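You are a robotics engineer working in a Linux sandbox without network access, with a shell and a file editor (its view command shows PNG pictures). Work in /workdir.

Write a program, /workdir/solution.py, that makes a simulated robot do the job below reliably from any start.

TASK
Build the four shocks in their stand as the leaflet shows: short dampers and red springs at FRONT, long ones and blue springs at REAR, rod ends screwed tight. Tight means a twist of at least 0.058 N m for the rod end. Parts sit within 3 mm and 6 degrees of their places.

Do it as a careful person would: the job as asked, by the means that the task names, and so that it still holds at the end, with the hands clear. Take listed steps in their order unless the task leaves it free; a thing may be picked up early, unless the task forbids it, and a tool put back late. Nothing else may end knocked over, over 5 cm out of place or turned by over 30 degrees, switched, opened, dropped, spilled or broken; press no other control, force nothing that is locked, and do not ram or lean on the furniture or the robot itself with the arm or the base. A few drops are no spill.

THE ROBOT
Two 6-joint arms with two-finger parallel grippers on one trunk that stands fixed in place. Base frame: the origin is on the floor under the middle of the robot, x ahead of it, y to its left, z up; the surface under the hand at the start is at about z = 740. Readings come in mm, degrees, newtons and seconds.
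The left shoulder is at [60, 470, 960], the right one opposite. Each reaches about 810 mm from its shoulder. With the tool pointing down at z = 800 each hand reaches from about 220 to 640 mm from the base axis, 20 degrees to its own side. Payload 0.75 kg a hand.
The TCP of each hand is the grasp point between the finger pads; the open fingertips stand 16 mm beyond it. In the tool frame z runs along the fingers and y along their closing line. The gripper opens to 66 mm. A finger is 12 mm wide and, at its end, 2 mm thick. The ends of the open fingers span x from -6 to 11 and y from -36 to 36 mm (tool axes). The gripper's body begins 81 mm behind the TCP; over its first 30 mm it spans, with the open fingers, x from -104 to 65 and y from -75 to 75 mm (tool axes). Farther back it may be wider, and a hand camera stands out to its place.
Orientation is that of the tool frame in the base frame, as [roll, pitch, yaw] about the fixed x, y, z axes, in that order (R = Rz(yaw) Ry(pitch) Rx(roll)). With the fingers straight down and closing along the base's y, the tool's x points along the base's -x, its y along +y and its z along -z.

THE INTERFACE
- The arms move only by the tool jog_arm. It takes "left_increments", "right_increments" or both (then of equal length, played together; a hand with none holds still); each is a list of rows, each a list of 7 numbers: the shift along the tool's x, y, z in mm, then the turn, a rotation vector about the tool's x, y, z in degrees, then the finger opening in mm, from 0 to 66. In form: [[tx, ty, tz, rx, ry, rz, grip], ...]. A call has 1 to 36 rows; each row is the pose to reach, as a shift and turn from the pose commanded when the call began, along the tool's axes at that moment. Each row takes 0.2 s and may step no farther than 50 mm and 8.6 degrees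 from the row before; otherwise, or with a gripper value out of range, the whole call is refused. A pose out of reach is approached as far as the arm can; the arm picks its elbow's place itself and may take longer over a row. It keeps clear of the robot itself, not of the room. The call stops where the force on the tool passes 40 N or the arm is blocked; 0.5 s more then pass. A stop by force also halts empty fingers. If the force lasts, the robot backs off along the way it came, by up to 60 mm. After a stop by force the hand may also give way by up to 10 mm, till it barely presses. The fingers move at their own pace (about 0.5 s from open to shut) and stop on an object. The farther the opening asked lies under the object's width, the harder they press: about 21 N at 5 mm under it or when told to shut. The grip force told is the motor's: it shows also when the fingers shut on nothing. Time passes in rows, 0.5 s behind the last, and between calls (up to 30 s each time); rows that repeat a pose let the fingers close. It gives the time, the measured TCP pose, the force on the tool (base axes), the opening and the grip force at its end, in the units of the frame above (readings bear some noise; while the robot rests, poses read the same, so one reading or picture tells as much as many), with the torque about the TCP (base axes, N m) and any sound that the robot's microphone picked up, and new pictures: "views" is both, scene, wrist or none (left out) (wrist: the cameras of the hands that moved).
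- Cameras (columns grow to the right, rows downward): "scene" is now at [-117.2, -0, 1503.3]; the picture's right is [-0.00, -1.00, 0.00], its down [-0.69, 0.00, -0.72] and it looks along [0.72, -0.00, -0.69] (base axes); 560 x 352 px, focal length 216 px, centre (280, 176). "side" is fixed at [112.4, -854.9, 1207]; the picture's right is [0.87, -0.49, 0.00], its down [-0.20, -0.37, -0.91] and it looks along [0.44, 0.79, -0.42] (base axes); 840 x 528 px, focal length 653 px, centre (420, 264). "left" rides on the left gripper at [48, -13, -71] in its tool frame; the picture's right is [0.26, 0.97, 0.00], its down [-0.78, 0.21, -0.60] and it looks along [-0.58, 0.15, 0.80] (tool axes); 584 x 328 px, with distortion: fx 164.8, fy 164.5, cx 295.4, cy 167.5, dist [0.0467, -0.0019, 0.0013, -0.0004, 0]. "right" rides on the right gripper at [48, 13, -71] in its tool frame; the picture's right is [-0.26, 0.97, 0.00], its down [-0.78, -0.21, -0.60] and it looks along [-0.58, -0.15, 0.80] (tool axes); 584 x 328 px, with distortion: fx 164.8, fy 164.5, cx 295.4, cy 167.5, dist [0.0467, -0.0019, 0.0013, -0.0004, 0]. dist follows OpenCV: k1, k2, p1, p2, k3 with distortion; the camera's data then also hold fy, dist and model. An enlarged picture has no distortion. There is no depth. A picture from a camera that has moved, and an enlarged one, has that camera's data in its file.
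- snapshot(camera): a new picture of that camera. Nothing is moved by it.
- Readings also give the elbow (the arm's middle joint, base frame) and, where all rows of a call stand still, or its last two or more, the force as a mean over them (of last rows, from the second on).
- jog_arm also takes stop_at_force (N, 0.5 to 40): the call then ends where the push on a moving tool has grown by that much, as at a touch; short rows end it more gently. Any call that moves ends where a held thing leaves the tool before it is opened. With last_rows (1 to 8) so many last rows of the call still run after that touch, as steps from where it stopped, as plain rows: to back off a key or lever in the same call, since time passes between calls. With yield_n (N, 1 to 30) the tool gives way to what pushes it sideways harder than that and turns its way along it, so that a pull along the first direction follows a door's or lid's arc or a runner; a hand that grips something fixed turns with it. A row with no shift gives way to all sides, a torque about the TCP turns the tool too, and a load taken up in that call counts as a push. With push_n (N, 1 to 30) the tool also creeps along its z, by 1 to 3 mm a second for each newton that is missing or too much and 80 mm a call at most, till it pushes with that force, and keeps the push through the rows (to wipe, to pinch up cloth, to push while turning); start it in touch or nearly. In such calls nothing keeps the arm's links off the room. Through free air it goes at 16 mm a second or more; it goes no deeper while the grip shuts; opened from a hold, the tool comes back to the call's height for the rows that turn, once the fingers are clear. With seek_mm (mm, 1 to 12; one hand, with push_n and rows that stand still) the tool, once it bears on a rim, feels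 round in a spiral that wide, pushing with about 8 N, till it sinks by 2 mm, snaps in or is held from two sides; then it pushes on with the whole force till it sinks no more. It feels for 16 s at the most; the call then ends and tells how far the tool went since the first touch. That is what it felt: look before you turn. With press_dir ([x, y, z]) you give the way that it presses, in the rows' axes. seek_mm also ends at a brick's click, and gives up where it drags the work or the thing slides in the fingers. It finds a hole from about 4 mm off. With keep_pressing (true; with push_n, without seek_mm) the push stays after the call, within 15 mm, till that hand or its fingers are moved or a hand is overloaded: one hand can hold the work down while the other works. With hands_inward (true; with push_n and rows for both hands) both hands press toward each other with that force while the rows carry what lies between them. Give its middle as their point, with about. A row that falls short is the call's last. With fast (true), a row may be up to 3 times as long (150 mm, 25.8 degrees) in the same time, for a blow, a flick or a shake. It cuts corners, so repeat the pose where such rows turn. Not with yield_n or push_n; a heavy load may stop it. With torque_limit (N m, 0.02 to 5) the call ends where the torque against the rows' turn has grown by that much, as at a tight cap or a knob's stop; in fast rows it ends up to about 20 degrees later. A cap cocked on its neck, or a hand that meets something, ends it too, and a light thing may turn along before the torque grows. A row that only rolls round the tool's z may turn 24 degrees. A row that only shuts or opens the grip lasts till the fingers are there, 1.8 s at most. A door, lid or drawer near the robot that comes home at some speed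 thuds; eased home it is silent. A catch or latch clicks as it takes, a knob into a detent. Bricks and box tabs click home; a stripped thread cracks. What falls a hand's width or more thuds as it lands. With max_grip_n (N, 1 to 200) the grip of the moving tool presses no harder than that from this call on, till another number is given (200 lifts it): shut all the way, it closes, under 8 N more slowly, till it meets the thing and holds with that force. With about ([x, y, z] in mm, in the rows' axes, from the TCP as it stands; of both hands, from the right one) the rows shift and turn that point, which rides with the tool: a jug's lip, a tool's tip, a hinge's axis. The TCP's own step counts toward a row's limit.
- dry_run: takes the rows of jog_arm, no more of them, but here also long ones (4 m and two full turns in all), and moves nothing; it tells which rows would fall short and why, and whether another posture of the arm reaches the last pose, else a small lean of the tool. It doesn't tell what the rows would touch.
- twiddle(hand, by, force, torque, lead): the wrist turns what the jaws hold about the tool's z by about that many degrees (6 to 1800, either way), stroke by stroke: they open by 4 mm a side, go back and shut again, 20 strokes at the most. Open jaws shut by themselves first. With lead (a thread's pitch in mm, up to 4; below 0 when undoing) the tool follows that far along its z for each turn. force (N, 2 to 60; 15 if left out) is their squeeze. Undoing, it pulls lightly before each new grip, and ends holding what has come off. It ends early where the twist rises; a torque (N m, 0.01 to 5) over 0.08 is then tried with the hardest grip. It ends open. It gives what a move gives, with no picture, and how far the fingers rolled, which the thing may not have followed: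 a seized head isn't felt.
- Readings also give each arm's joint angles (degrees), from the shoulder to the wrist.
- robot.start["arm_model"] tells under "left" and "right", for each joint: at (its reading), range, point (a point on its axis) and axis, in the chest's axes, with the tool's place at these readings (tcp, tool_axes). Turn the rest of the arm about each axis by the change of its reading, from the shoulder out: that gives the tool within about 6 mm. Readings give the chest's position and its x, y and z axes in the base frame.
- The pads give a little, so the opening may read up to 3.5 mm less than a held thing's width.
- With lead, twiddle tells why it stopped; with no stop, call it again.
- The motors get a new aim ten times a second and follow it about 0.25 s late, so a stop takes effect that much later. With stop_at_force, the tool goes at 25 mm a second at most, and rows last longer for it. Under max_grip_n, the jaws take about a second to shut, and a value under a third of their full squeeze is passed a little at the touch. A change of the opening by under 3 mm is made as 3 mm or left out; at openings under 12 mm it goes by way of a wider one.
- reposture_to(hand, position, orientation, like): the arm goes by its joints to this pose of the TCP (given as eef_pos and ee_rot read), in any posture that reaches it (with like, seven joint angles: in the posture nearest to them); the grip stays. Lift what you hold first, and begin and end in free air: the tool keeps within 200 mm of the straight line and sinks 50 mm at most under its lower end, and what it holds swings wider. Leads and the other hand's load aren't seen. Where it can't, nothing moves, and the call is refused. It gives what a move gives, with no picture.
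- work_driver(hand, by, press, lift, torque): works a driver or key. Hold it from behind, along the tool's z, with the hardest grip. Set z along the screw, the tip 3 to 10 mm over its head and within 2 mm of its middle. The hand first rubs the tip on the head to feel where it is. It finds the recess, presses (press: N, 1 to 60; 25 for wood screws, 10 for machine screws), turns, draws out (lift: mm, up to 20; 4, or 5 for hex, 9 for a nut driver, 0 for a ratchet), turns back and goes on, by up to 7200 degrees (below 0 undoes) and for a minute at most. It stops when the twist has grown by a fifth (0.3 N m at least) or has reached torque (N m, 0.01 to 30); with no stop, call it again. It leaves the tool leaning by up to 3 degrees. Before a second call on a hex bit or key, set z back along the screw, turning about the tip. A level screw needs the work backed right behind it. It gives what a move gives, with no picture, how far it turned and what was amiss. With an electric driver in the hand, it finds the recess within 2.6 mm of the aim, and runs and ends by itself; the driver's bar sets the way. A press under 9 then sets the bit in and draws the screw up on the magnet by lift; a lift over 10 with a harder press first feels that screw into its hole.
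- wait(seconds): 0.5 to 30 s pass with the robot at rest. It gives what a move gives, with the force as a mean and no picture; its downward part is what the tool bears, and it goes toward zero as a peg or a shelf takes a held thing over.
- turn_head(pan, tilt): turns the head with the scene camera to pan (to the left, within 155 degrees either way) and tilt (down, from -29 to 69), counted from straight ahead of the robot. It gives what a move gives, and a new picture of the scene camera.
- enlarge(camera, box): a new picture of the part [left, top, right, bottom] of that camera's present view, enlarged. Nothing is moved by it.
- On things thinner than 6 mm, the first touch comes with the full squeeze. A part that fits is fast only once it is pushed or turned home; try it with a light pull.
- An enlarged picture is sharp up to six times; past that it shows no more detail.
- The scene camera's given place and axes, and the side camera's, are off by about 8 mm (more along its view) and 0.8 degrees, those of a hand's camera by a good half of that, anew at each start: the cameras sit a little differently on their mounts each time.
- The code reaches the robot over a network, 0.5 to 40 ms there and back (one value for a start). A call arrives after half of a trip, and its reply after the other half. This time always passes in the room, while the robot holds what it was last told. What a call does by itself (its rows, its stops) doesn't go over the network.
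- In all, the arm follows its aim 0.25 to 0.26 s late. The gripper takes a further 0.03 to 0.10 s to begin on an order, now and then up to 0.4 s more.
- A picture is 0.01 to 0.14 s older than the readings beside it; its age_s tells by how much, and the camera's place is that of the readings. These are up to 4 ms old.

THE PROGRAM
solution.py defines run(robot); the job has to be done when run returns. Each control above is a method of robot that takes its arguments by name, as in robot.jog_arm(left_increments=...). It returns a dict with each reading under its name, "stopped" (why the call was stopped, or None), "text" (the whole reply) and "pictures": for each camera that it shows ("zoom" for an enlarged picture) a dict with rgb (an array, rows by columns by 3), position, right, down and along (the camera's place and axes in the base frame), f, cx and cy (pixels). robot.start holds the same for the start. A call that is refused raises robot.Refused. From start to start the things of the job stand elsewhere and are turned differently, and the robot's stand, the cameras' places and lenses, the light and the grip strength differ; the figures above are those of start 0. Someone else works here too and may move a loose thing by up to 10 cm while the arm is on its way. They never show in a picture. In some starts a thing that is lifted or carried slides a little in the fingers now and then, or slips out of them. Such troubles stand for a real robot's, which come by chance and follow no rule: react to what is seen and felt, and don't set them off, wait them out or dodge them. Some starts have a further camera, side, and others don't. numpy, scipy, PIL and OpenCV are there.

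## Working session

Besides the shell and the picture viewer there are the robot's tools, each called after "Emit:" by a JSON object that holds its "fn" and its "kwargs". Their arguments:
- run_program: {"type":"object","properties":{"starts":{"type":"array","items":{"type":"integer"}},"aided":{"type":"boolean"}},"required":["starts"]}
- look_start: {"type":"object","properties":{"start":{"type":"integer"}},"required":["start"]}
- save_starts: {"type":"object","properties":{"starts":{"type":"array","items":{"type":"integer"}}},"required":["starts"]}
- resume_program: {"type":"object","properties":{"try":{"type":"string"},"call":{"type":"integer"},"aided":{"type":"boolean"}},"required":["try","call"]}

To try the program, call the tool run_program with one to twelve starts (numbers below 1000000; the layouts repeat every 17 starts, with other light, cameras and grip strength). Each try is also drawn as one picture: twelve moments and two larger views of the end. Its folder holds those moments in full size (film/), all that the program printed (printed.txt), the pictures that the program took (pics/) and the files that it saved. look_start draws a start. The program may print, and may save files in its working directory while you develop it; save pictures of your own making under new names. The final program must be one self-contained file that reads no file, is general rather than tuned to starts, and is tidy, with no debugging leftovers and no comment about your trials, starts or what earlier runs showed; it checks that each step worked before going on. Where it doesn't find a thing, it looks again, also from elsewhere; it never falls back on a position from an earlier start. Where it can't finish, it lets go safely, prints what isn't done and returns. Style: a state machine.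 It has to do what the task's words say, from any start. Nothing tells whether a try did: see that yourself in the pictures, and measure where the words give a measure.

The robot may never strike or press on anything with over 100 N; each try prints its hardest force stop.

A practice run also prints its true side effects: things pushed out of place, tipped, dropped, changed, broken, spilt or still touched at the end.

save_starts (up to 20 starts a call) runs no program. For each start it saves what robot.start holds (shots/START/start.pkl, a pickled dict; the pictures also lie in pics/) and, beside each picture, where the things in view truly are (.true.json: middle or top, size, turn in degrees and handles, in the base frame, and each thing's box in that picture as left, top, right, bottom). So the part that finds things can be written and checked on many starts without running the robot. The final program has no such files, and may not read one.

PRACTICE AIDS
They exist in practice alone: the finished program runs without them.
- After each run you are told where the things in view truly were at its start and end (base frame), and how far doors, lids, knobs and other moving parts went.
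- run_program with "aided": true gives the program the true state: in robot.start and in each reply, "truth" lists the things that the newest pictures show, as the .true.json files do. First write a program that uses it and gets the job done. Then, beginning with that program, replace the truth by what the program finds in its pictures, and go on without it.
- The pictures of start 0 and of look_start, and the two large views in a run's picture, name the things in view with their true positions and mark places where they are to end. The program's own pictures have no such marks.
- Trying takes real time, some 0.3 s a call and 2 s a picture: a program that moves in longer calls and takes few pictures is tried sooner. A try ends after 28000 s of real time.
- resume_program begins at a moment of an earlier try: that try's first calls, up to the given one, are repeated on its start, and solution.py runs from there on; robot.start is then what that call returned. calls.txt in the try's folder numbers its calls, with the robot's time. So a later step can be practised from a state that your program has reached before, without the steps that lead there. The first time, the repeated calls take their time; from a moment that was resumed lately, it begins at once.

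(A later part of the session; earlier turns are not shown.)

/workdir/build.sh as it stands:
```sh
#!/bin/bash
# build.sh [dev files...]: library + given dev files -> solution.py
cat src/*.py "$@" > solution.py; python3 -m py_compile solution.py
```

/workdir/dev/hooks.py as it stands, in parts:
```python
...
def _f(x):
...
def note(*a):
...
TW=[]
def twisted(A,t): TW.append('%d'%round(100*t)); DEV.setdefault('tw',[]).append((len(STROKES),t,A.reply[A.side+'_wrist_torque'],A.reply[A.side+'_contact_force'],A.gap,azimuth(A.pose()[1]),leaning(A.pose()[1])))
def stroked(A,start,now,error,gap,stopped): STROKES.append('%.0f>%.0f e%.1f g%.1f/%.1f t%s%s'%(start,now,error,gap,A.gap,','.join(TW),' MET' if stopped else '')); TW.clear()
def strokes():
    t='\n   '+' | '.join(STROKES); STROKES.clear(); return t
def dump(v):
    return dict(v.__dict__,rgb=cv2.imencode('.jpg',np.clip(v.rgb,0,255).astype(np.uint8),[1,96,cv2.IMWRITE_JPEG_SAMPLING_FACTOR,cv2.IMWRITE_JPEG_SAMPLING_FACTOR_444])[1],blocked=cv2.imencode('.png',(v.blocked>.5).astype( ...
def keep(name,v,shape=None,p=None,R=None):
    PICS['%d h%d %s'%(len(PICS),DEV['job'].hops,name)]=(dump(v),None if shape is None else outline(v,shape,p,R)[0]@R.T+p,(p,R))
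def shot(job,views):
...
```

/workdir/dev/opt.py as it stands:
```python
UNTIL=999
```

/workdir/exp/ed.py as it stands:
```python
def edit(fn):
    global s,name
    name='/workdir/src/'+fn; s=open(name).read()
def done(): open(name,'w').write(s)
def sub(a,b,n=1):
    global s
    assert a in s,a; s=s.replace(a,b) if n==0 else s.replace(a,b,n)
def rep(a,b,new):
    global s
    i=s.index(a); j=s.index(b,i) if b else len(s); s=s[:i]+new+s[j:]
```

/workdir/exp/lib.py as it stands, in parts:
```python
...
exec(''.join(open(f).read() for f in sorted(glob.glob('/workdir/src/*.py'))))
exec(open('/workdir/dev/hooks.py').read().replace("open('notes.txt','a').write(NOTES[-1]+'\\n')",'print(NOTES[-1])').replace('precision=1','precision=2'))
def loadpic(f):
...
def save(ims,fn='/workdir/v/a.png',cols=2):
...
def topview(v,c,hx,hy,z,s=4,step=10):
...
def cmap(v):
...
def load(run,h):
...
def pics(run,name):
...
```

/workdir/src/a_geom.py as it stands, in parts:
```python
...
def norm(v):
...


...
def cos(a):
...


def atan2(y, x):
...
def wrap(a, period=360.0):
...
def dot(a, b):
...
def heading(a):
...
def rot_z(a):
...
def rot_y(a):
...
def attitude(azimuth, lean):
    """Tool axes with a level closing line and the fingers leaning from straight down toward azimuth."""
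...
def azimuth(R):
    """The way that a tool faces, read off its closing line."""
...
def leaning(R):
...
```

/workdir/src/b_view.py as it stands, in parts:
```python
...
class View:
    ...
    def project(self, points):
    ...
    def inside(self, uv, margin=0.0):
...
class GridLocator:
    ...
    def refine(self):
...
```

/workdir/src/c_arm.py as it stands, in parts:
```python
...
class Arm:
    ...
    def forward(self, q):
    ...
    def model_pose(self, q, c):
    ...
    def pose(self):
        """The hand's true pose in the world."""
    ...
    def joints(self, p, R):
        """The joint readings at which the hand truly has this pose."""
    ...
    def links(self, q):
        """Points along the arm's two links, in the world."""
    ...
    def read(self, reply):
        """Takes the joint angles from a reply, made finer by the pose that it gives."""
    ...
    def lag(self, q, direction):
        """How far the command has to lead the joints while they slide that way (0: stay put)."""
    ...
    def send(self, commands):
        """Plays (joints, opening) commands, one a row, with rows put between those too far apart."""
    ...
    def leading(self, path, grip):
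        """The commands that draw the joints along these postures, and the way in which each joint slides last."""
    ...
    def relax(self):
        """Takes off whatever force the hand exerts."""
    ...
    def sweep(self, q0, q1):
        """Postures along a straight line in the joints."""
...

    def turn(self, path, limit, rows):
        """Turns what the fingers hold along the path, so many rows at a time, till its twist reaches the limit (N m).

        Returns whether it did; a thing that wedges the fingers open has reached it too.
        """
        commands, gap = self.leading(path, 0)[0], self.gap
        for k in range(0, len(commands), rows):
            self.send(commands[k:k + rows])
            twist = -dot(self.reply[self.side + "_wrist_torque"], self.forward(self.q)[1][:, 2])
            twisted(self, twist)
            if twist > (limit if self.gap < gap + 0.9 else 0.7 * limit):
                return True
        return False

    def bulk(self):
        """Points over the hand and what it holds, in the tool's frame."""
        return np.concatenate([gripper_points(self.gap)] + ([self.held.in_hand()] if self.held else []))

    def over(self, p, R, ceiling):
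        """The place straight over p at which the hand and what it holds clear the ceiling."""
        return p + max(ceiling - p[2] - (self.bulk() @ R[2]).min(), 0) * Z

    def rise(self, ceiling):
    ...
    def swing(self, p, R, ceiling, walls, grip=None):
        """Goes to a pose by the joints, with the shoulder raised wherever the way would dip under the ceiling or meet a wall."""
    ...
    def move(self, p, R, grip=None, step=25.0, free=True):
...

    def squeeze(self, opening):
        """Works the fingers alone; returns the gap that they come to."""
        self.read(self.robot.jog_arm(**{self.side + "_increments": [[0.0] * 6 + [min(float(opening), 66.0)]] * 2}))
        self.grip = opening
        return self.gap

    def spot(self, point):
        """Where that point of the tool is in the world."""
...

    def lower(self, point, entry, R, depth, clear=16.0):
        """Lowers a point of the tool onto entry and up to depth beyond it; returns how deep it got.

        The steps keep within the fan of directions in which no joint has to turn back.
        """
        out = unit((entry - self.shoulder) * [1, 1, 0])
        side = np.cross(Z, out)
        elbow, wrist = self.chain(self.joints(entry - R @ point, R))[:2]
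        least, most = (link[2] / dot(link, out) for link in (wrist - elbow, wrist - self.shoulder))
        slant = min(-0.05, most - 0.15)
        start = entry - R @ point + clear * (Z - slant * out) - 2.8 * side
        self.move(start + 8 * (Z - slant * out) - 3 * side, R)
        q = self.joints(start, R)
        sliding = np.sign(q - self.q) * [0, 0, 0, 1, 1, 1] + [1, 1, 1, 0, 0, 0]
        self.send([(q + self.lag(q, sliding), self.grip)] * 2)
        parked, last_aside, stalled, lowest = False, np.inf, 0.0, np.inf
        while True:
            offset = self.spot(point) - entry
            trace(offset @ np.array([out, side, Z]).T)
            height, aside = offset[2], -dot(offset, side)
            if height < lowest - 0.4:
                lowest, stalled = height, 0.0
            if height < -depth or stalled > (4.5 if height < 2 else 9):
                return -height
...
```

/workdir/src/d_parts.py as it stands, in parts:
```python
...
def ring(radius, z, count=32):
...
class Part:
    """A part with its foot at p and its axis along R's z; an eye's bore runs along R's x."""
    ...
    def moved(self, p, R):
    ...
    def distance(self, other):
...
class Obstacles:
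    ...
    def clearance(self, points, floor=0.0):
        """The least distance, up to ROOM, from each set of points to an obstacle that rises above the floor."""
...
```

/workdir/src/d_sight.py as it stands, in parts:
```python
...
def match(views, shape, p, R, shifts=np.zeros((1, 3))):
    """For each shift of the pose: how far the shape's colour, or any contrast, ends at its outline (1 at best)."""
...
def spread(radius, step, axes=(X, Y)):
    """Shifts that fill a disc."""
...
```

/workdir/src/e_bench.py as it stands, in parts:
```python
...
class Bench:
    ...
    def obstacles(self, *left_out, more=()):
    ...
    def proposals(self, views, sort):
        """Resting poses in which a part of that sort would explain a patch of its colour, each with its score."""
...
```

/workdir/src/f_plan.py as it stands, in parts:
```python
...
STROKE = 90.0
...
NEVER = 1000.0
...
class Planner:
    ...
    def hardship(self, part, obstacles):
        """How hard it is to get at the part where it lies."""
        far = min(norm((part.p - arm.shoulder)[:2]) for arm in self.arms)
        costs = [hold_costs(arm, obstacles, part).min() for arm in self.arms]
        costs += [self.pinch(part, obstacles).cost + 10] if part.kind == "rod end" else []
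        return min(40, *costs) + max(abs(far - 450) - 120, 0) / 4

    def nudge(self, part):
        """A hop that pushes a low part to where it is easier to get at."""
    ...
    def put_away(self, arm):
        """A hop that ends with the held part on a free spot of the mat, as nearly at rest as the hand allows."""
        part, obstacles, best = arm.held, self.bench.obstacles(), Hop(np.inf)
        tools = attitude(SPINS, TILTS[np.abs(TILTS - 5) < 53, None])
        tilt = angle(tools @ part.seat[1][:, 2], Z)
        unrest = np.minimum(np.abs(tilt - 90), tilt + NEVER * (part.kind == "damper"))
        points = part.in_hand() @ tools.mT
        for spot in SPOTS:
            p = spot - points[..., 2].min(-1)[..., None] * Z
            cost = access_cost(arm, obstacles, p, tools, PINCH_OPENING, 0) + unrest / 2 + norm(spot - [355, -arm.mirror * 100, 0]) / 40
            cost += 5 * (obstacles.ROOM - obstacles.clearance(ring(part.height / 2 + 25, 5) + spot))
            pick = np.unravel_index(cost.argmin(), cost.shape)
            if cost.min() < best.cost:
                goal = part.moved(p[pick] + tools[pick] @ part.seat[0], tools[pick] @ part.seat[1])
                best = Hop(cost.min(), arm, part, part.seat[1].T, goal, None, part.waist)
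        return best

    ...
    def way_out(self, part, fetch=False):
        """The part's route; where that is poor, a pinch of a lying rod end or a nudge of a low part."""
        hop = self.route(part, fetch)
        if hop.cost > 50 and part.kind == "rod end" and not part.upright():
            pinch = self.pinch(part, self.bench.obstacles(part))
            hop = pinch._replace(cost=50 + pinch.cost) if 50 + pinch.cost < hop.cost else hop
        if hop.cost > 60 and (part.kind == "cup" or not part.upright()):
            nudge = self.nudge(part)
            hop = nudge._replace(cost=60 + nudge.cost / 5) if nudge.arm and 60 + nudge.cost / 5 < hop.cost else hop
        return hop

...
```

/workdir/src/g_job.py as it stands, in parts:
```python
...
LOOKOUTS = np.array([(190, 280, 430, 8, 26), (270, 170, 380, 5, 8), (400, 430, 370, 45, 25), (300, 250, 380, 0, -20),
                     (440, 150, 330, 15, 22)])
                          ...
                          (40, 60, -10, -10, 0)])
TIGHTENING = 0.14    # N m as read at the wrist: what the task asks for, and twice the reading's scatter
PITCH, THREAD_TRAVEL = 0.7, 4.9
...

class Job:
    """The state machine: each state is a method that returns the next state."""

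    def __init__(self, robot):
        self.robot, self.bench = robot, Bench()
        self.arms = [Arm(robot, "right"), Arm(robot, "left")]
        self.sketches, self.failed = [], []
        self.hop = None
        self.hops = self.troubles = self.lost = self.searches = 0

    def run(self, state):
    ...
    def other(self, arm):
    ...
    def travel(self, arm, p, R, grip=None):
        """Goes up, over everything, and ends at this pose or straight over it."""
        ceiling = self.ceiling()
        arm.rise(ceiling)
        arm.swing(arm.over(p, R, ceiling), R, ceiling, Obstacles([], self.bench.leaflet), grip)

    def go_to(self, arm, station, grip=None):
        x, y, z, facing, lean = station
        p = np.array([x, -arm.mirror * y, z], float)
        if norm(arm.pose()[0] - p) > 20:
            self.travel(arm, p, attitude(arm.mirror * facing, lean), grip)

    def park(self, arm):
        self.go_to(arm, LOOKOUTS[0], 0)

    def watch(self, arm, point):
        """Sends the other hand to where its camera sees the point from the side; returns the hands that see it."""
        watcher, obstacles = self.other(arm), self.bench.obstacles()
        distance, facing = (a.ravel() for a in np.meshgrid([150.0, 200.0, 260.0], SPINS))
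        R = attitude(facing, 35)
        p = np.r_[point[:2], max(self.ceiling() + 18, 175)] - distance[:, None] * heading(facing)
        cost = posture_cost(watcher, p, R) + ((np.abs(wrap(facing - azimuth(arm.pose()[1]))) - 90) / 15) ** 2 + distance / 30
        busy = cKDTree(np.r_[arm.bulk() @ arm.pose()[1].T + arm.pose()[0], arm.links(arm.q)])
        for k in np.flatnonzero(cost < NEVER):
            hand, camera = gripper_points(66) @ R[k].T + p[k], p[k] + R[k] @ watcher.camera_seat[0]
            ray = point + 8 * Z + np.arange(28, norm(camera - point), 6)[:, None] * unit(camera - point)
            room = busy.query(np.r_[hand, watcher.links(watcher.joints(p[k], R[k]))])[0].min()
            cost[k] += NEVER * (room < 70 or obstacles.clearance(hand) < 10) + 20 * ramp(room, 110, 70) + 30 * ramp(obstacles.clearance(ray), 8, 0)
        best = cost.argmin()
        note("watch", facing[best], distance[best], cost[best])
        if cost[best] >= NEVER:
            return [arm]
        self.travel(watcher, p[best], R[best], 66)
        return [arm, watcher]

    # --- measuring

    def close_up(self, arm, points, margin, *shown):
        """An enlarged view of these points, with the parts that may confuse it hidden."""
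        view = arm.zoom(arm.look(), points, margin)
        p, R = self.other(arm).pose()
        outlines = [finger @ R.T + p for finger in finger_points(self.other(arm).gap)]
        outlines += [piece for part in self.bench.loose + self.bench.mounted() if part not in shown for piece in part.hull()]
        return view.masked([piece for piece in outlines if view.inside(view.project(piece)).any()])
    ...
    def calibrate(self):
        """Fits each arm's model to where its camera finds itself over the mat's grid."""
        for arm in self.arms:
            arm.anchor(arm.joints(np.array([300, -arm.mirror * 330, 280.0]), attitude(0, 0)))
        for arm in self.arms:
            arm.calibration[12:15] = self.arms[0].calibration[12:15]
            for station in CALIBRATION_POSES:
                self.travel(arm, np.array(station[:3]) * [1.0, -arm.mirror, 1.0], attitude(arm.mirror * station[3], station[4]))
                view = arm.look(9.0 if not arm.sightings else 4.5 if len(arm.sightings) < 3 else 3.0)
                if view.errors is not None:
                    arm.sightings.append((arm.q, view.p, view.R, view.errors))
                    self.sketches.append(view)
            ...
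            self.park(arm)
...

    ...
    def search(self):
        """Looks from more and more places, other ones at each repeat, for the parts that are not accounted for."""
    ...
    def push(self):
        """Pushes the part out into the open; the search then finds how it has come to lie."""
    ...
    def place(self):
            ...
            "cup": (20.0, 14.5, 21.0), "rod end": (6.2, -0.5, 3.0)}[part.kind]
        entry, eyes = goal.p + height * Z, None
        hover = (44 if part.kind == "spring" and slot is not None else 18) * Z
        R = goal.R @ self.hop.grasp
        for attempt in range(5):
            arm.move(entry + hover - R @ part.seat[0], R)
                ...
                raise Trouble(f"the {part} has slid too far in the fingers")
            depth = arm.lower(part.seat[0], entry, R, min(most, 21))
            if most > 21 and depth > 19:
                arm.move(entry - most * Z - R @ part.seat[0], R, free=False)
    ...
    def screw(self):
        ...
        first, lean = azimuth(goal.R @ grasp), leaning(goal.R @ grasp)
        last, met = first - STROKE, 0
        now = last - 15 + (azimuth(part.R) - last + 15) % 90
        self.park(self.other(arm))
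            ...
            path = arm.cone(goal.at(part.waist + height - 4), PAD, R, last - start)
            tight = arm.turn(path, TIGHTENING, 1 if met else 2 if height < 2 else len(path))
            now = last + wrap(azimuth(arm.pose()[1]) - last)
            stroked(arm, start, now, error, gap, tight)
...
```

```bash
cd /workdir; cat > /tmp/e1.py <<'EOF'
exec(open('/workdir/exp/ed.py').read())
edit('c_arm.py')
rep('''    def turn(self, path, limit, rows):''','''    def bulk(self):''','''    def twist(self, readings=0):
        """The torque (N m) against a turn round the tool's z: as last read, or the mean with so many more readings."""
        torques = [self.reply[self.side + "_wrist_torque"]]
        for _ in range(readings):
            self.squeeze(self.grip, 1)
            torques.append(self.reply[self.side + "_wrist_torque"])
        twisted(self, [-dot(torque, self.forward(self.q)[1][:, 2]) for torque in torques])
        return -dot(np.mean(torques, 0), self.forward(self.q)[1][:, 2])

    def turn(self, path, rows, twist, idle):
        """Turns what the fingers hold round the upright, so many rows at a time, till it resists with that twist (N m).

        idle holds the azimuths and readings of strokes that met no resistance. Returns whether the twist was met,
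        and this stroke's readings; a thing that wedges the fingers open has met it sooner.
        """
        commands, gap, felt = self.leading(path, 0)[0], self.gap, []
        azimuths, readings = np.reshape(idle, (-1, 2)).T
        for k in range(0, len(commands), rows):
            self.send(commands[k:k + rows])
            R = self.pose()[1]
            weights = np.exp(-(wrap(azimuths - azimuth(R)) / 12) ** 2)
            mark = weights @ readings / (weights.sum() + 1) + twist * cos(leaning(R)) * (1 if self.gap < gap + 0.9 else 0.7)
            reading = self.twist(3) if self.twist() > mark - 0.035 else self.twist()
            DEV['mark'] = mark
            if reading > mark:
                return True, felt
            felt.append((azimuth(R), reading))
        return False, felt

''')
sub('''    def squeeze(self, opening):''','''    def squeeze(self, opening, rows=2):''')
sub('''[min(float(opening), 66.0)]] * 2}))''','''[min(float(opening), 66.0)]] * rows}))''')
sub('''    def over(self, p, R, ceiling):''','''    def body(self, q):
        """Points over the links, the hand and what it holds, in the world."""
        p, R = self.model_pose(q, self.calibration)
        return np.r_[self.bulk() @ R.T + p, self.links(q)]

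    def berth(self, other, p, R):
        """How near this arm comes to the other one on its way to that pose."""
        busy = cKDTree(other.body(other.q))
        return min(busy.query(self.body(q))[0].min() for q in self.sweep(self.q, self.joints(p, R))[::-2])

    def over(self, p, R, ceiling):''')
done()
edit('g_job.py')
sub('''TIGHTENING = 0.14    # N m as read at the wrist: what the task asks for, and twice the reading's scatter''',
'''TIGHTENING = 0.11    # N m: what the task asks for, and twice the reading's scatter''')
sub('''        last, met = first - STROKE, 0
''','''        last, met, idle, latest = first - STROKE, 0, [], []
''')
sub('''            tight = arm.turn(path, TIGHTENING, 1 if met else 2 if height < 2 else len(path))
''','''            tight, felt = arm.turn(path, 1 if met else 2 if height < 2.4 else len(path), TIGHTENING, idle)
            if not tight:
                idle, latest = idle + latest, felt
''')
rep('''    def go_to(self, arm, station, grip=None):''','''    def watch(''','''    def go_to(self, arm, station, grip=None):
        p, R = station_pose(arm, station)
        if norm(arm.pose()[0] - p) > 20:
            self.travel(arm, p, R, grip)

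    def park(self, arm):
        self.go_to(arm, LOOKOUTS[0], 0)

    def park_both(self):
        """Parks the arms, first the one whose way keeps farther from the other."""
        for arm in sorted(self.arms, key=lambda arm: -arm.berth(self.other(arm), *station_pose(arm, LOOKOUTS[0]))):
            self.park(arm)

''')
sub('''

class Job:''','''

def station_pose(arm, station):
    x, y, z, facing, lean = station
    return np.array([x, -arm.mirror * y, z], float), attitude(arm.mirror * facing, lean)


class Job:''')
sub('''self.travel(arm, np.array(station[:3]) * [1.0, -arm.mirror, 1.0], attitude(arm.mirror * station[3], station[4]))''','''self.travel(arm, *station_pose(arm, station))''')
sub('''        for arm in self.arms:
            self.park(arm)
''','''        self.park_both()
''',0)
sub('''        arm.rise(ceiling)
        arm.swing(''','''        arm.rise(ceiling)
        near(arm.berth(self.other(arm), arm.over(p, R, ceiling), R))
        arm.swing(''')
sub('''cKDTree(np.r_[arm.bulk() @ arm.pose()[1].T + arm.pose()[0], arm.links(arm.q)])''','''cKDTree(arm.body(arm.q))''')
rep('''        best = cost.argmin()
        note("watch"''','''    # --- measuring''','''        for k in np.argsort(cost)[:min((cost < NEVER).sum(), 16)]:
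            if watcher.berth(arm, p[k], R[k]) > 55:
                note("watch", facing[k], distance[k], cost[k], cost[k] - cost.min())
                self.travel(watcher, p[k], R[k], 66)
                return [arm, watcher]
        return [arm]

''')
done()
edit('f_plan.py')
sub('''            cost += 5 * (obstacles.ROOM - obstacles.clearance(ring(part.height / 2 + 25, 5) + spot))
''','''            cost += 5 * (obstacles.ROOM - obstacles.clearance(points + p[..., None, :]))
            cost += 2 * (obstacles.ROOM - obstacles.clearance(spread(part.height / 2 + 25, 12.0) + spot + 5 * Z))
''')
sub('''if hop.cost > 60 and (part.kind''','''if hop.cost > 90 and (part.kind''')
sub('''cost=60 + nudge.cost / 5) if nudge.arm and 60 + nudge.cost / 5 < hop.cost''','''cost=90 + nudge.cost / 5) if nudge.arm and 90 + nudge.cost / 5 < hop.cost''')
sub('''+ max(abs(far - 450) - 120, 0) / 4''','''+ max(abs(far - 450) - 120, 0) / 4 + max(far - 680, 0)''')
done()
EOF
python3 /tmp/e1.py; python3 - <<'EOF'
s=open('/workdir/dev/hooks.py').read()
a=s.index('def twisted'); b=s.index('def strokes')
s=s[:a]+'''def twisted(A,t):
    if len(t)>1: TW[-1]='['+'/'.join('%d'%round(100*x) for x in t)+']'
    elif DEV.get('lastn')!=DEV['robot'].n: TW.append('%d'%round(100*t[0]))
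    DEV['lastn']=DEV['robot'].n
def stroked(A,start,now,error,gap,stopped): STROKES.append('%.0f>%.0f e%.1f g%.1f/%.1f t%s%s'%(start,now,error,gap,A.gap,','.join(TW),' MET%d'%round(100*DEV['mark']) if stopped else '')); TW.clear()
def near(d):
    if d<75: note('NEAR',d,[x.name for x in traceback.extract_stack()[-6:-2]])
'''+s[b:]
open('/workdir/dev/hooks.py','w').write(s)
EOF
cat > dev/t19.py <<'EOF'
def traced():
    t=' '.join('%.1f,%.1f,%.1f'%tuple(x) for x in TRACE); TRACE.clear(); A=DEV['job'].hop.arm
    return '\n    '+t+'\n    q'+_f(A.q)+' fr'+str(A.friction[:5].round(2).tolist())
EOF
echo "UNTIL=4; RESUME='/workdir/runs/051_start49/ck4.pkl'" > dev/opt.py; ./build.sh dev/hooks.py dev/opt.py dev/t19.py; grep -n "def leaning\|def azimuth" -A3 src/a_geom.py
```

```text
84:def azimuth(R):
85-    """The way that a tool faces, read off its closing line."""
86-    return atan2(-R[0, 1], R[1, 1])
87-
--
89:def leaning(R):
90-    return atan2(-R[2, 0], -R[2, 2])
91-
92-
```

Emit:
{"fn": "resume_program", "kwargs": {"try": "051_start49", "call": 354}}

```text
start 49: the program ran to its end; ended at 407 s after 59 calls; force stops 0; side effects: none; picture: runs/053_start49/film.png
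truly, at the start (base frame, mm): short damper middle [569.0, 220.0, 801.0], turned -111.0 degrees; red spring middle [445.0, 241.0, 769.0], turned -101.0 degrees; spring cup middle [574.0, -54.0, 747.0], turned 89.0 degrees; short damper middle [589.0, 314.0, 801.0], turned -104.0 degrees; red spring middle [480.0, 347.0, 769.0], turned -9.0 degrees; spring cup middle [435.0, -255.0, 747.0], turned -145.0 degrees; long damper middle [579.0, 267.0, 809.0], turned -97.0 degrees; blue spring middle [348.0, 80.0, 777.0], turned 37.0 degrees; spring cup middle [481.0, -306.0, 747.0], turned -163.0 degrees; long damper middle [558.0, 173.0, 809.0], turned -90.0 degrees; blue spring middle [409.0, 158.0, 777.0], turned 114.0 degrees; spring cup middle [363.0, -373.0, 747.0], turned -34.0 degrees; rod end middle [570.0, -168.0, 745.0], turned 71.0 degrees; rod end middle [588.0, -321.0, 766.0], turned -94.0 degrees; rod end middle [587.0, -363.0, 766.0], turned -84.0 degrees; rod end middle [586.0, -405.0, 766.0], turned -74.0 degrees
truly, at the end (base frame, mm): short damper middle [569.0, 220.0, 801.0], turned -111.0 degrees; red spring middle [445.0, 241.0, 769.0], turned -101.0 degrees; spring cup middle [420.0, 0.0, 747.0], turned 104.0 degrees; short damper middle [589.0, 314.0, 801.0], turned -104.0 degrees; red spring middle [480.0, 347.0, 769.0], turned -9.0 degrees; spring cup middle [435.0, -255.0, 747.0], turned -145.0 degrees; long damper middle [505.0, -78.0, 813.0], turned -90.0 degrees; blue spring middle [348.0, 80.0, 777.0], turned 37.0 degrees; spring cup middle [481.0, -306.0, 747.0], turned -163.0 degrees; long damper middle [505.0, -22.0, 813.0], turned -93.0 degrees; blue spring middle [409.0, 158.0, 777.0], turned 114.0 degrees; spring cup middle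 [363.0, -373.0, 747.0], turned -34.0 degrees; rod end middle [354.0, -146.0, 745.0], turned 174.0 degrees; rod end middle [588.0, -321.0, 766.0], turned -94.0 degrees; rod end middle [587.0, -363.0, 766.0], turned -84.0 degrees; rod end middle [586.0, -405.0, 766.0], turned -74.0 degrees
Not done: shock 1 from the front lacks its damper, spring, cup, rod end.
Not done: shock 2 from the front lacks its damper, spring, cup, rod end.
Not done: shock 3 from the front lacks its spring, cup, rod end.
Not done: shock 4 from the front lacks its damper, spring, cup, rod end.
hops 4 calls 413 26 s cpu 4 [] [] []
```

```bash
cd /workdir; cat runs/053_start49/notes.txt | cut -c1-900; echo; grep -h "^depth\|^HOP" runs/051_*/notes.txt runs/037_*/notes.txt | python3 -c "
import sys,re,collections
hop=None; D=collections.defaultdict(list)
for l in sys.stdin:
    if l.startswith('HOP'): hop=l.split()
    else:
        m=re.findall(r'\(([-\d.]+),([-\d.]+),([-\d.]+)\)',l)
        if len(m)==2 and '#' in hop[4]: D[hop[2][0].lower()].append((float(m[0][0]),float(m[0][1]),float(l.split()[1]),hop[3]+hop[4].split('>')[1]))
import numpy as np
for k,v in D.items():
    a=np.array([x[:3] for x in v]); print(k,len(v),np.percentile(a[:,0],[2,10,50,90,98]).round(1),np.percentile(a[:,1],[2,10,50,90,98]).round(1))
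print([x for x in D['d'] if x[2]<12 or abs(x[0])>2])
print([x for x in D['e'] if not -0.5<x[2]<3 or abs(x[0])>1.5])
"
```

```text
HOP 4 D(558,173) L -95/50>-82/50#1 c37 @354
sight 0.78 0.84 (0.3,0.2,0.1) (0.0,-0.0,0.0)
reach 0.50
grip 17.9
carried 17.9
watch 7.5 200.0 7.8 0.00
 guide 1.0 (0.0,0.3,0.1)
 guide 0.93 (-0.0,0.0,0.1)
gauge 0.96 0.95 (-1.4,0.4,0.7) (-0.0,-0.2,15.7)
 guide 1.0 (-0.1,-0.5,-0.0)
 guide 0.94 (-0.1,0.0,0.1)
gauge 0.93 0.97 (0.1,-0.5,0.3) (0.6,0.2,2.3)
depth 14.8 
    -0.4,-3.6,12.9 -1.2,-3.2,9.0 -2.9,-1.1,2.7 -2.9,-0.8,2.7 -3.2,0.4,-0.0 -3.0,0.6,-0.0 -2.3,0.6,-0.4 -2.1,0.7,-0.4 -1.6,0.8,-0.4 -1.5,0.8,-1.7 -1.9,0.6,-2.8 -1.3,0.8,-3.1 -1.4,0.7,-3.5 -1.3,0.6,-3.6 -1.1,0.4,-4.1 -1.0,0.2,-4.8 -0.8,0.2,-6.6 -0.8,0.1,-9.1 -0.5,0.1,-9.9 -0.7,0.1,-11.9 -0.7,0.2,-13.6 -0.6,0.3,-14.4 -0.2,0.0,-14.5 0.3,-0.7,-14.8
    q(-36.0,73.9,34.6,-53.6,58.1,85.3) fr[[-0.02, 0.0, 0.16, 0.0], [0.03, -1.42, 0.32, 1.07], [-0.1, -0.49, 0.23, 0.25], [0.02, -0.62, 0.15, 0.09], [0.02, -0.32, 0.18, 0.1]]
check 0.88 0.88 (-0.2,-0.3,-0.4) (0.0,0.3,0.0)

d 79 [-5.3 -2.3 -0.2  0.5  0.9] [-1.6 -0.8 -0.2  0.3  1.1]
s 58 [-1.2 -0.7 -0.1  0.5  0.9] [-0.9 -0.7 -0.1  0.4  0.8]
c 56 [-1.4 -0.7 -0.2  0.4  0.9] [-0.8 -0.6 -0.2  0.4  0.5]
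e 51 [-1.2 -0.6  0.   0.5  0.8] [-1.3 -0.7 -0.1  0.5  0.7]
[(-0.4, 0.5, 2.7, 'L-75/50#2'), (0.5, 0.2, 1.9, 'L-75/50#2'), (0.2, -0.2, 3.1, 'L-75/50#2'), (-2.8, -0.6, 14.3, 'L-75/50#2'), (-2.5, 0.3, 2.7, 'L-82/50#1'), (-3.5, -0.8, 3.4, 'L-82/50#1'), (-5.2, -1.2, -0.34, 'L-82/50#1'), (-3.8, -0.9, 2.9, 'L-82/50#1'), (-5.6, -1.2, -0.32, 'L-82/50#1'), (-5.4, -0.6, 14.7, 'L-67/30#0'), (-2.8, 0.1, 14.8, 'L-22/35#1'), (-2.2, -0.7, 13.9, 'L-45/30#0'), (-2.3, -2.0, 14.9, 'L7/45#1'), (-0.8, -0.1, 4.7, 'L-82/50#2'), (-0.1, 1.5, -1.1, 'L-8/70#3')]
[(-1.6, -0.4, 1.9, 'R90/30#2'), (0.2, 0.1, -1.0, 'R90/40#2'), (0.4, -0.2, -0.91, 'L8/25#1')]
```

```bash
cd /workdir; cat > /tmp/e1.py <<'EOF'
exec(open('/workdir/exp/ed.py').read())
edit('c_arm.py')
sub('''    def lower(self, point, entry, R, depth, clear=16.0):''','''    def lower(self, point, entry, R, depth, lead=0.0):''')
sub('''        The steps keep within the fan of directions in which no joint has to turn back.
''','''        The steps keep within the fan of directions in which no joint has to turn back; lead starts them farther out.
''')
rep('''        start = entry - R @ point + clear''','''        parked, last_aside''','''        start = entry - R @ point + 16 * (Z - slant * out) + lead * out - 2.8 * side
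        for _ in range(3):
            self.move(start + 8 * (Z - slant * out) - 3 * side, R)
            q = self.joints(start, R)
            sliding = np.sign(q - self.q) * [0, 0, 0, 1, 1, 1] + [1, 1, 1, 0, 0, 0]
            self.send([(q + self.lag(q, sliding), self.grip)] * 2)
            wide = dot(self.spot(point) - entry, out + slant * Z) - lead
            note("wide", wide)
            if -1.3 < wide < 2.5:
                break
            start = start - 0.8 * (wide - 0.4) * out
''')
s+='''
    def coax(self, point, entry, R, depth):
        """Works a tapered tip that has caught in its slot's mouth on in, turning it to and fro under a light push."""
        for turn in (5, -5, 9, -9):
            offset, turned = self.spot(point) - entry, rot_z(turn) @ R
            self.move(entry + offset * [-0.5, -0.5, 1] - 6 * Z - turned @ point, turned, free=False)
            note("coax", self.spot(point) - entry)
            if self.spot(point)[2] < entry[2] - 6:
                self.move(entry - (depth + 2) * Z - R @ point, R, free=False)
                break
        return (entry - self.spot(point))[2]
'''
done()
edit('g_job.py')
sub('''        entry, eyes = goal.p + height * Z, None
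''','''        entry, eyes, lead = goal.p + height * Z, None, 0.0
''')
sub('''            depth = arm.lower(part.seat[0], entry, R, min(most, 21))
''','''            depth = arm.lower(part.seat[0], entry, R, min(most, 21), lead)
            lead -= 0.6 * np.clip(dot(arm.spot(part.seat[0]) - entry, heading(arm.q[0])), -5, 3)
            if part.kind == "damper" and 0.8 < depth < least:
                depth = arm.coax(part.seat[0], entry, R, most)
''')
sub('for attempt in range(5):','for _ in range(6):')
done()
EOF
python3 /tmp/e1.py; cat > dev/t19.py <<'EOF'
def traced():
    t=' '.join('%.1f,%.1f,%.1f'%tuple(x) for x in TRACE if x[2]>-5); TRACE.clear(); A=DEV['job'].hop.arm
    return '\n    '+t
_rel=Job.release
def again(self):
    DEV['k']=DEV.get('k',0)+1
    if DEV['k']>=10: return _rel(self)
    arm=self.hop.arm; arm.relax(); p,R=arm.pose(); arm.move(p+40*Z,R,free=False)
    return self.place
again.__name__='release'; Job.release=again
EOF
./build.sh dev/hooks.py dev/opt.py dev/t19.py
```

```text
(no output)
```

Emit:
{"fn": "resume_program", "kwargs": {"try": "051_start49", "call": 354}}

```text
start 49: the program ran to its end; ended at 636 s after 443 calls; force stops 0; side effects: none; picture: runs/054_start49/film.png
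truly, at the start (base frame, mm): short damper middle [569.0, 220.0, 801.0], turned -111.0 degrees; red spring middle [445.0, 241.0, 769.0], turned -101.0 degrees; spring cup middle [574.0, -54.0, 747.0], turned 89.0 degrees; short damper middle [589.0, 314.0, 801.0], turned -104.0 degrees; red spring middle [480.0, 347.0, 769.0], turned -9.0 degrees; spring cup middle [435.0, -255.0, 747.0], turned -145.0 degrees; long damper middle [579.0, 267.0, 809.0], turned -97.0 degrees; blue spring middle [348.0, 80.0, 777.0], turned 37.0 degrees; spring cup middle [481.0, -306.0, 747.0], turned -163.0 degrees; long damper middle [558.0, 173.0, 809.0], turned -90.0 degrees; blue spring middle [409.0, 158.0, 777.0], turned 114.0 degrees; spring cup middle [363.0, -373.0, 747.0], turned -34.0 degrees; rod end middle [570.0, -168.0, 745.0], turned 71.0 degrees; rod end middle [588.0, -321.0, 766.0], turned -94.0 degrees; rod end middle [587.0, -363.0, 766.0], turned -84.0 degrees; rod end middle [586.0, -405.0, 766.0], turned -74.0 degrees
truly, at the end (base frame, mm): short damper middle [568.0, 220.0, 801.0], turned -112.0 degrees; red spring middle [445.0, 241.0, 769.0], turned -101.0 degrees; spring cup middle [420.0, 0.0, 747.0], turned 104.0 degrees; short damper middle [589.0, 314.0, 801.0], turned -105.0 degrees; red spring middle [480.0, 347.0, 769.0], turned -9.0 degrees; spring cup middle [435.0, -255.0, 747.0], turned -145.0 degrees; long damper middle [505.0, -78.0, 813.0], turned -90.0 degrees; blue spring middle [348.0, 80.0, 777.0], turned 37.0 degrees; spring cup middle [481.0, -306.0, 747.0], turned -163.0 degrees; long damper middle [281.0, 218.0, 751.0], turned 67.0 degrees; blue spring middle [409.0, 158.0, 777.0], turned 114.0 degrees; spring cup middle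 [363.0, -373.0, 747.0], turned -34.0 degrees; rod end middle [354.0, -146.0, 745.0], turned 174.0 degrees; rod end middle [588.0, -321.0, 766.0], turned -94.0 degrees; rod end middle [587.0, -363.0, 766.0], turned -84.0 degrees; rod end middle [586.0, -405.0, 766.0], turned -74.0 degrees
Not done: shock 1 from the front lacks its damper, spring, cup, rod end.
Not done: shock 2 from the front lacks its damper, spring, cup, rod end.
Not done: shock 3 from the front lacks its spring, cup, rod end.
Not done: shock 4 from the front lacks its damper, spring, cup, rod end.
hops 4 calls 797 228 s cpu 28 ['place the long damper has slid too far in the fingers'] [] []
```

```bash
cd /workdir; grep -v "guide\|^watch" runs/054_start49/notes.txt | cut -c1-260 | awk '/^(wide|coax|gauge|depth)/{printf "%s; ",$0; next}{print}'
```

```text
HOP 4 D(558,173) L -95/50>-82/50#1 c37 @354
sight 0.79 0.84 (0.3,0.2,0.1) (0.0,-0.0,0.0)
reach 0.89
grip 17.9
carried 17.9
gauge 0.95 0.96 (-1.5,0.4,0.8) (0.6,0.1,16.1); gauge 0.91 0.92 (0.1,-0.1,-0.1) (0.1,0.3,0.1); wide -3.3; wide 1.5; depth 14.6 ;     3.1,-2.3,11.6 2.5,-1.0,9.0 0.1,-1.6,4.6 0.2,-1.2,3.7 -0.1,-1.0,3.0 -0.4,-0.1,2.8 0.3,0.0,2.5 0.4,0.1,1.2 0.4,-0.0,0.8 0.3,0.0,0.3 0.2,0.1,-0.8 0.2,-0.3,-1.7 -0.3,-0.6,-3.1 -0.3,-0.4,-3.2 -0.2,-0.5,-3.3 -0.2,-0.6,-3.4 -0.2,-0.6,-3.5 -0.1,-0.7,-3.6 -0.0,-0.8
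gauge 0.95 0.95 (-0.1,0.1,0.2) (0.1,-0.4,0.1); gauge 0.93 0.96 (0.2,-0.2,0.1) (0.2,0.1,2.7); wide -2.6; wide -0.52; depth 14.3 ;     1.1,-3.8,11.5 -0.7,-2.7,4.9 -0.3,-1.5,5.0 -0.4,-0.9,3.5 -1.5,-0.5,0.4 -1.2,-0.3,0.5 -1.9,-0.4,-2.4 -1.7,-0.2,-2.4 -1.8,-0.2,-3.1 -0.9,-0.2,-3.0 -0.8,-0.3,-3.1 -0.7,-0.4,-3.4 -0.8,-0.4,-3.6 -0.5,-0.4,-3.8 -0.5,-0.4,-4.1
gauge 0.96 0.96 (-0.3,0.9,-0.0) (0.2,-0.2,-4.6); gauge 0.87 0.95 (0.2,-0.5,0.1) (0.2,0.2,3.6); wide -4.3; wide 0.25; depth 14.4 ;     1.2,-2.1,7.0 1.6,-1.7,6.6 1.1,-1.8,4.0 0.2,-0.9,2.3 0.1,-0.5,2.0 -0.2,-0.8,0.9 -0.4,-0.5,-0.8 -0.5,-0.5,-1.7 -0.2,-0.5,-1.8 0.2,-0.8,-2.2 0.2,-0.8,-2.4 0.2,-0.8,-2.5 0.1,-0.8,-2.6 0.1,-0.8,-2.7 0.2,-0.7,-2.8 0.2,-0.7,-2.9 0.3,-0.8,-3.0 0.6,-1.0,-3.1 0.6,-1
gauge 0.94 0.96 (0.4,-0.1,-0.1) (-0.1,-0.6,-0.2); gauge 0.90 0.96 (0.2,-0.2,0.2) (0.2,0.1,2.0); wide -6.5; wide -0.09; depth 14.3 ;     0.8,-2.4,6.6 0.1,-1.4,3.7 -0.1,-1.5,3.3 -1.2,-1.5,0.9 -1.2,-1.4,0.6 -1.8,-0.6,-2.2 -1.7,-0.5,-2.3 -1.6,-0.4,-2.7 -1.7,-0.2,-3.6 -1.6,-0.2,-3.8
gauge 0.94 0.92 (0.3,-1.3,-0.1) (-1.1,-0.6,-1.8); gauge 0.93 0.96 (0.2,-0.1,-0.1) (0.2,-0.1,2.4); wide -6.2; wide -1.7; wide -1.0; depth 14.2 ;     -0.3,-4.4,5.0 -0.6,-3.3,3.6 -0.9,-2.0,1.1 -0.9,-1.5,-0.6 -1.3,-1.0,-2.5 -1.1,-0.9,-2.9 -1.1,-0.7,-3.2 -1.3,-0.2,-4.7
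gauge 0.95 0.88 (-0.4,0.0,0.2) (-0.7,-0.1,-2.3); gauge 0.94 0.95 (0.3,-0.7,-0.3) (0.3,-0.2,4.4); wide -6.6; wide -3.5; wide 1.8; coax (-1.3,2.5,-13.5); depth 13.3 ;     4.2,-2.0,17.9 3.5,-1.6,12.8 -0.4,-1.3,1.5 -0.5,-0.8,1.3 1.7,0.0,4.5 -0.2,-0.3,-0.9 -0.8,-0.2,-1.9 -0.6,-0.1,-1.7 0.3,-0.0,-1.6 0.5,-0.2,-1.9 0.5,-0.2,-2.0 0.5,-0.2,-2.0
gauge 0.90 0.87 (0.8,-3.4,0.6) (-3.4,-1.1,-7.0); gauge 0.92 0.92 (0.6,-0.7,-0.4) (0.4,-0.5,7.6); TROUBLE place the long damper has slid too far in the fingers
HOP away D(502,-19) LP66 -98/46>-45/-40(282,216)_ c5 @607
carried 17.9
wide -2.9; wide -2.0; wide 1.4; laid 1.0
gone []
gone []
gone []
gone []
gone []
search 10 [('long damper', 1)]
  parts d(589,313,60) d(568,220,60) e(588,-320,26) c(435,-254,6) e(587,-362,26) c(480,-305,6) c(363,-373,6) e(586,-404,26) S(348,80,37) s(444,241,28) s(480,347,28) S(409,158,36) c(420,0,7) e_(354,-146,4)
```

```bash
cd /workdir; cat > exp/ld1.py <<'EOF'
exec(open('/workdir/exp/lib.py').read())
j=load('054_start49',5); B=j.bench; V=[v[0] for v in pics('054_start49','pano')]; print(len(V))
c=np.array([281,218,11.])
ims=[]
for v in V:
    if v.inside(v.project(c)):
        I=topview(v,c,75,75,11,s=2.4,step=50); w=copy.copy(v); w.rgb=cmap(v).astype(np.float32); ims+=[I,topview(w,c,75,75,11,s=2.4,step=50)]
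save(ims[:10],cols=4)
for sc,p in B.proposals(V,Part('damper',True)): print(round(sc,2),p.at(p.middle).round(),p.R[:,2].round(2))
EOF
python3 exp/ld1.py
```

```text
10
0.4 [569. 220.  64.] [0. 0. 1.]
0.43 [589. 314.  64.] [0. 0. 1.]
0.46 [274. 219.  11.] [ 0.86 -0.5  -0.09]
```

View /workdir/v/a.png

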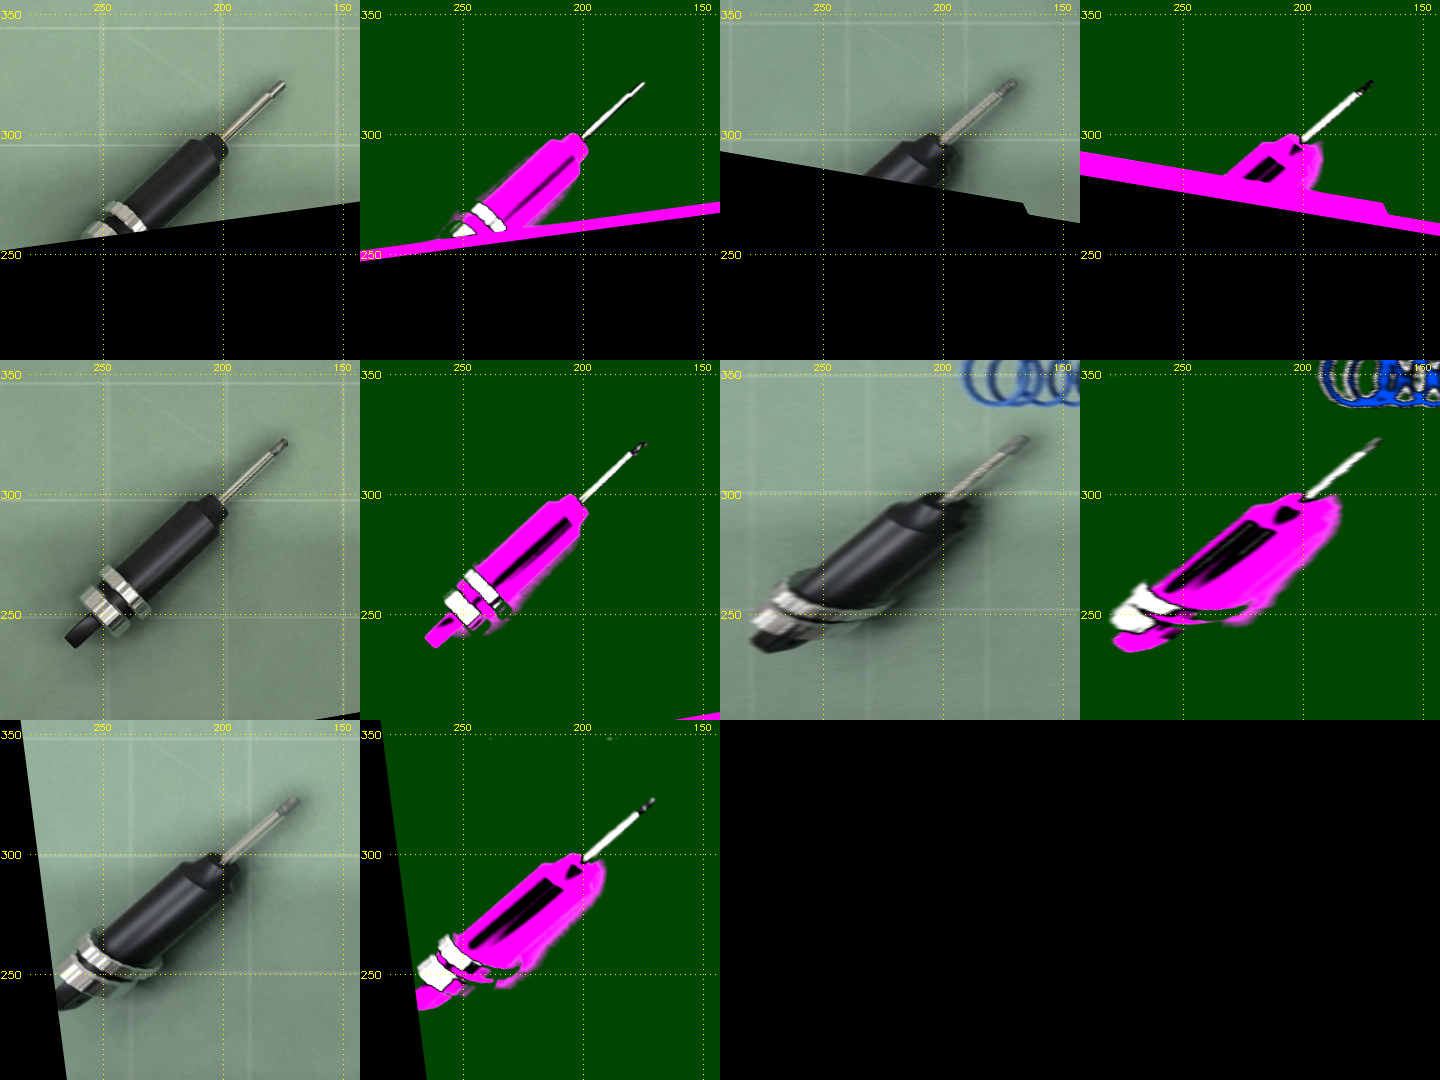

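```bash
cd /workdir; sed -n '/def colour/,/^class\|^def /p' src/b_view.py | head -50; cat > exp/ld1.py <<'EOF'
exec(open('/workdir/exp/lib.py').read())
for run,h,c,name in (('054_start49',5,[274,219,11.3],'pano'),('051_start49',5,[346,-147,11.3],'h4_pano')):
  j=load(run,h); B=j.bench; V=[v[0] for v in pics(run,name)]
  for long in (True,False):
    S=Part('damper',long); c=np.array(c)
    for W in (V[:6],V):
        r=[]
        for R in rot_z(np.arange(0,360,4.))@rot_y(95):
            r.append(search(W,S.shape,[(c-S.middle*R[:,2],R)],spread(12,2.0)))
        r.sort(key=lambda x:-x[0]); sc,p,R=r[0]; P=S.moved(p,R)
        rev=max(x[0] for x in r if x[2][:,2]@R[:,2]<0)
        print(run,long,len(W),round(sc,2),'rev',round(rev,2),P.at(P.middle).round(),round(atan2(R[1,2],R[0,2])),[round(match([v],S.shape,p,R)[0],2) for v in W],np.round(B.refine(W,P,2.0),2),round(atan2(P.R[1,2],P.R[0,2])),P.R[2].round(2))
EOF
python3 exp/ld1.py
```

```text
    def colour(self, name):
        """How well each pixel has the named colour, from 0 to 1."""
        if name not in self.maps:
            rgb = self.smooth()
            light = np.maximum(np.maximum(rgb[..., 0], rgb[..., 1]), rgb[..., 2]) / np.float32(self.mat[1])
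            red, blue = cv2.split(chroma(rgb) - chroma(self.mat).astype(np.float32))
            lit, tint = ramp(light, 0.2, 0.35), np.abs(red - blue)
            pale = np.maximum(ramp(red + blue, 0.11, 0.22), ramp(light, 1.22, 1.35))
            self.maps.update(
                black=ramp(light, 0.56, 0.36) * np.maximum(1 - lit, ramp(tint, 0.7, 0.4)),
                white=ramp(light, 0.7, 0.95) * pale * ramp(tint, 0.45, 0.3),
                red=lit * ramp(red, 0.4, 0.7) * ramp(blue + 0.25 * red, -0.05, 0.1),
                blue=lit * ramp(blue, 0.3, 0.55) * ramp(blue - red, 0.3, 0.6),
                wood=lit * ramp(red, 0.18, 0.28) * ramp(blue, -0.06, -0.16),
                mat=lit * ramp(np.hypot(red, blue), 0.17, 0.1) * (1 - pale))
        return self.maps[name]


def chroma(rgb):
054_start49 True 6 0.73 rev 0.57 [276. 223.  11.] -48 [np.float64(0.0), np.float64(0.84), np.float64(0.55), np.float64(0.84), np.float64(0.53), np.float64(0.0)] [0.75 0.8 ] -46 [ 0.1   0.99 -0.09]
054_start49 True 10 0.73 rev 0.57 [276. 223.  11.] -44 [np.float64(0.0), np.float64(0.86), np.float64(0.54), np.float64(0.85), np.float64(0.51), np.float64(0.0), np.float64(0.62), np.float64(0.87), np.float64(0.0), np.float64(0.0)] [0.76 0.78] -46 [ 0.1   0.99 -0.09]
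054_start49 False 6 0.75 rev 0.59 [280. 219.  11.] -44 [np.float64(0.0), np.float64(0.88), np.float64(0.7), np.float64(0.88), np.float64(0.57), np.float64(0.0)] [0.67 0.71] -46 [ 0.1   0.99 -0.09]
054_start49 False 10 0.75 rev 0.56 [280. 219.  11.] -44 [np.float64(0.0), np.float64(0.88), np.float64(0.7), np.float64(0.88), np.float64(0.57), np.float64(0.0), np.float64(0.64), np.float64(0.9), np.float64(0.0), np.float64(0.0)] [0.64 0.64] -46 [ 0.31  0.95 -0.09]
051_start49 True 6 0.64 rev 0.48 [ 348. -157.   11.] 104 [np.float64(0.6), np.float64(0.62), np.float64(0.68), np.float64(0.61), np.float64(0.79), np.float64(0.56)] [0.67 0.72] 104 [-0.31  0.95 -0.09]
051_start49 True 10 0.66 rev 0.51 [ 348. -157.   11.] 104 [np.float64(0.6), np.float64(0.62), np.float64(0.68), np.float64(0.61), np.float64(0.79), np.float64(0.56), np.float64(0.85), np.float64(0.61), np.float64(0.0), np.float64(0.0)] [0.69 0.73] 104 [-0.31  0.95 -0.09]
051_start49 False 6 0.63 rev 0.47 [ 346. -151.   11.] 104 [np.float64(0.63), np.float64(0.62), np.float64(0.68), np.float64(0.6), np.float64(0.77), np.float64(0.47)] [0.51 0.63] 105 [-0.31  0.95 -0.09]
051_start49 False 10 0.65 rev 0.49 [ 346. -151.   11.] 104 [np.float64(0.63), np.float64(0.62), np.float64(0.68), np.float64(0.6), np.float64(0.77), np.float64(0.47), np.float64(0.95), np.float64(0.61), np.float64(0.0), np.float64(0.0)] [0.54 0.63] 105 [-0.31  0.95 -0.09]
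```

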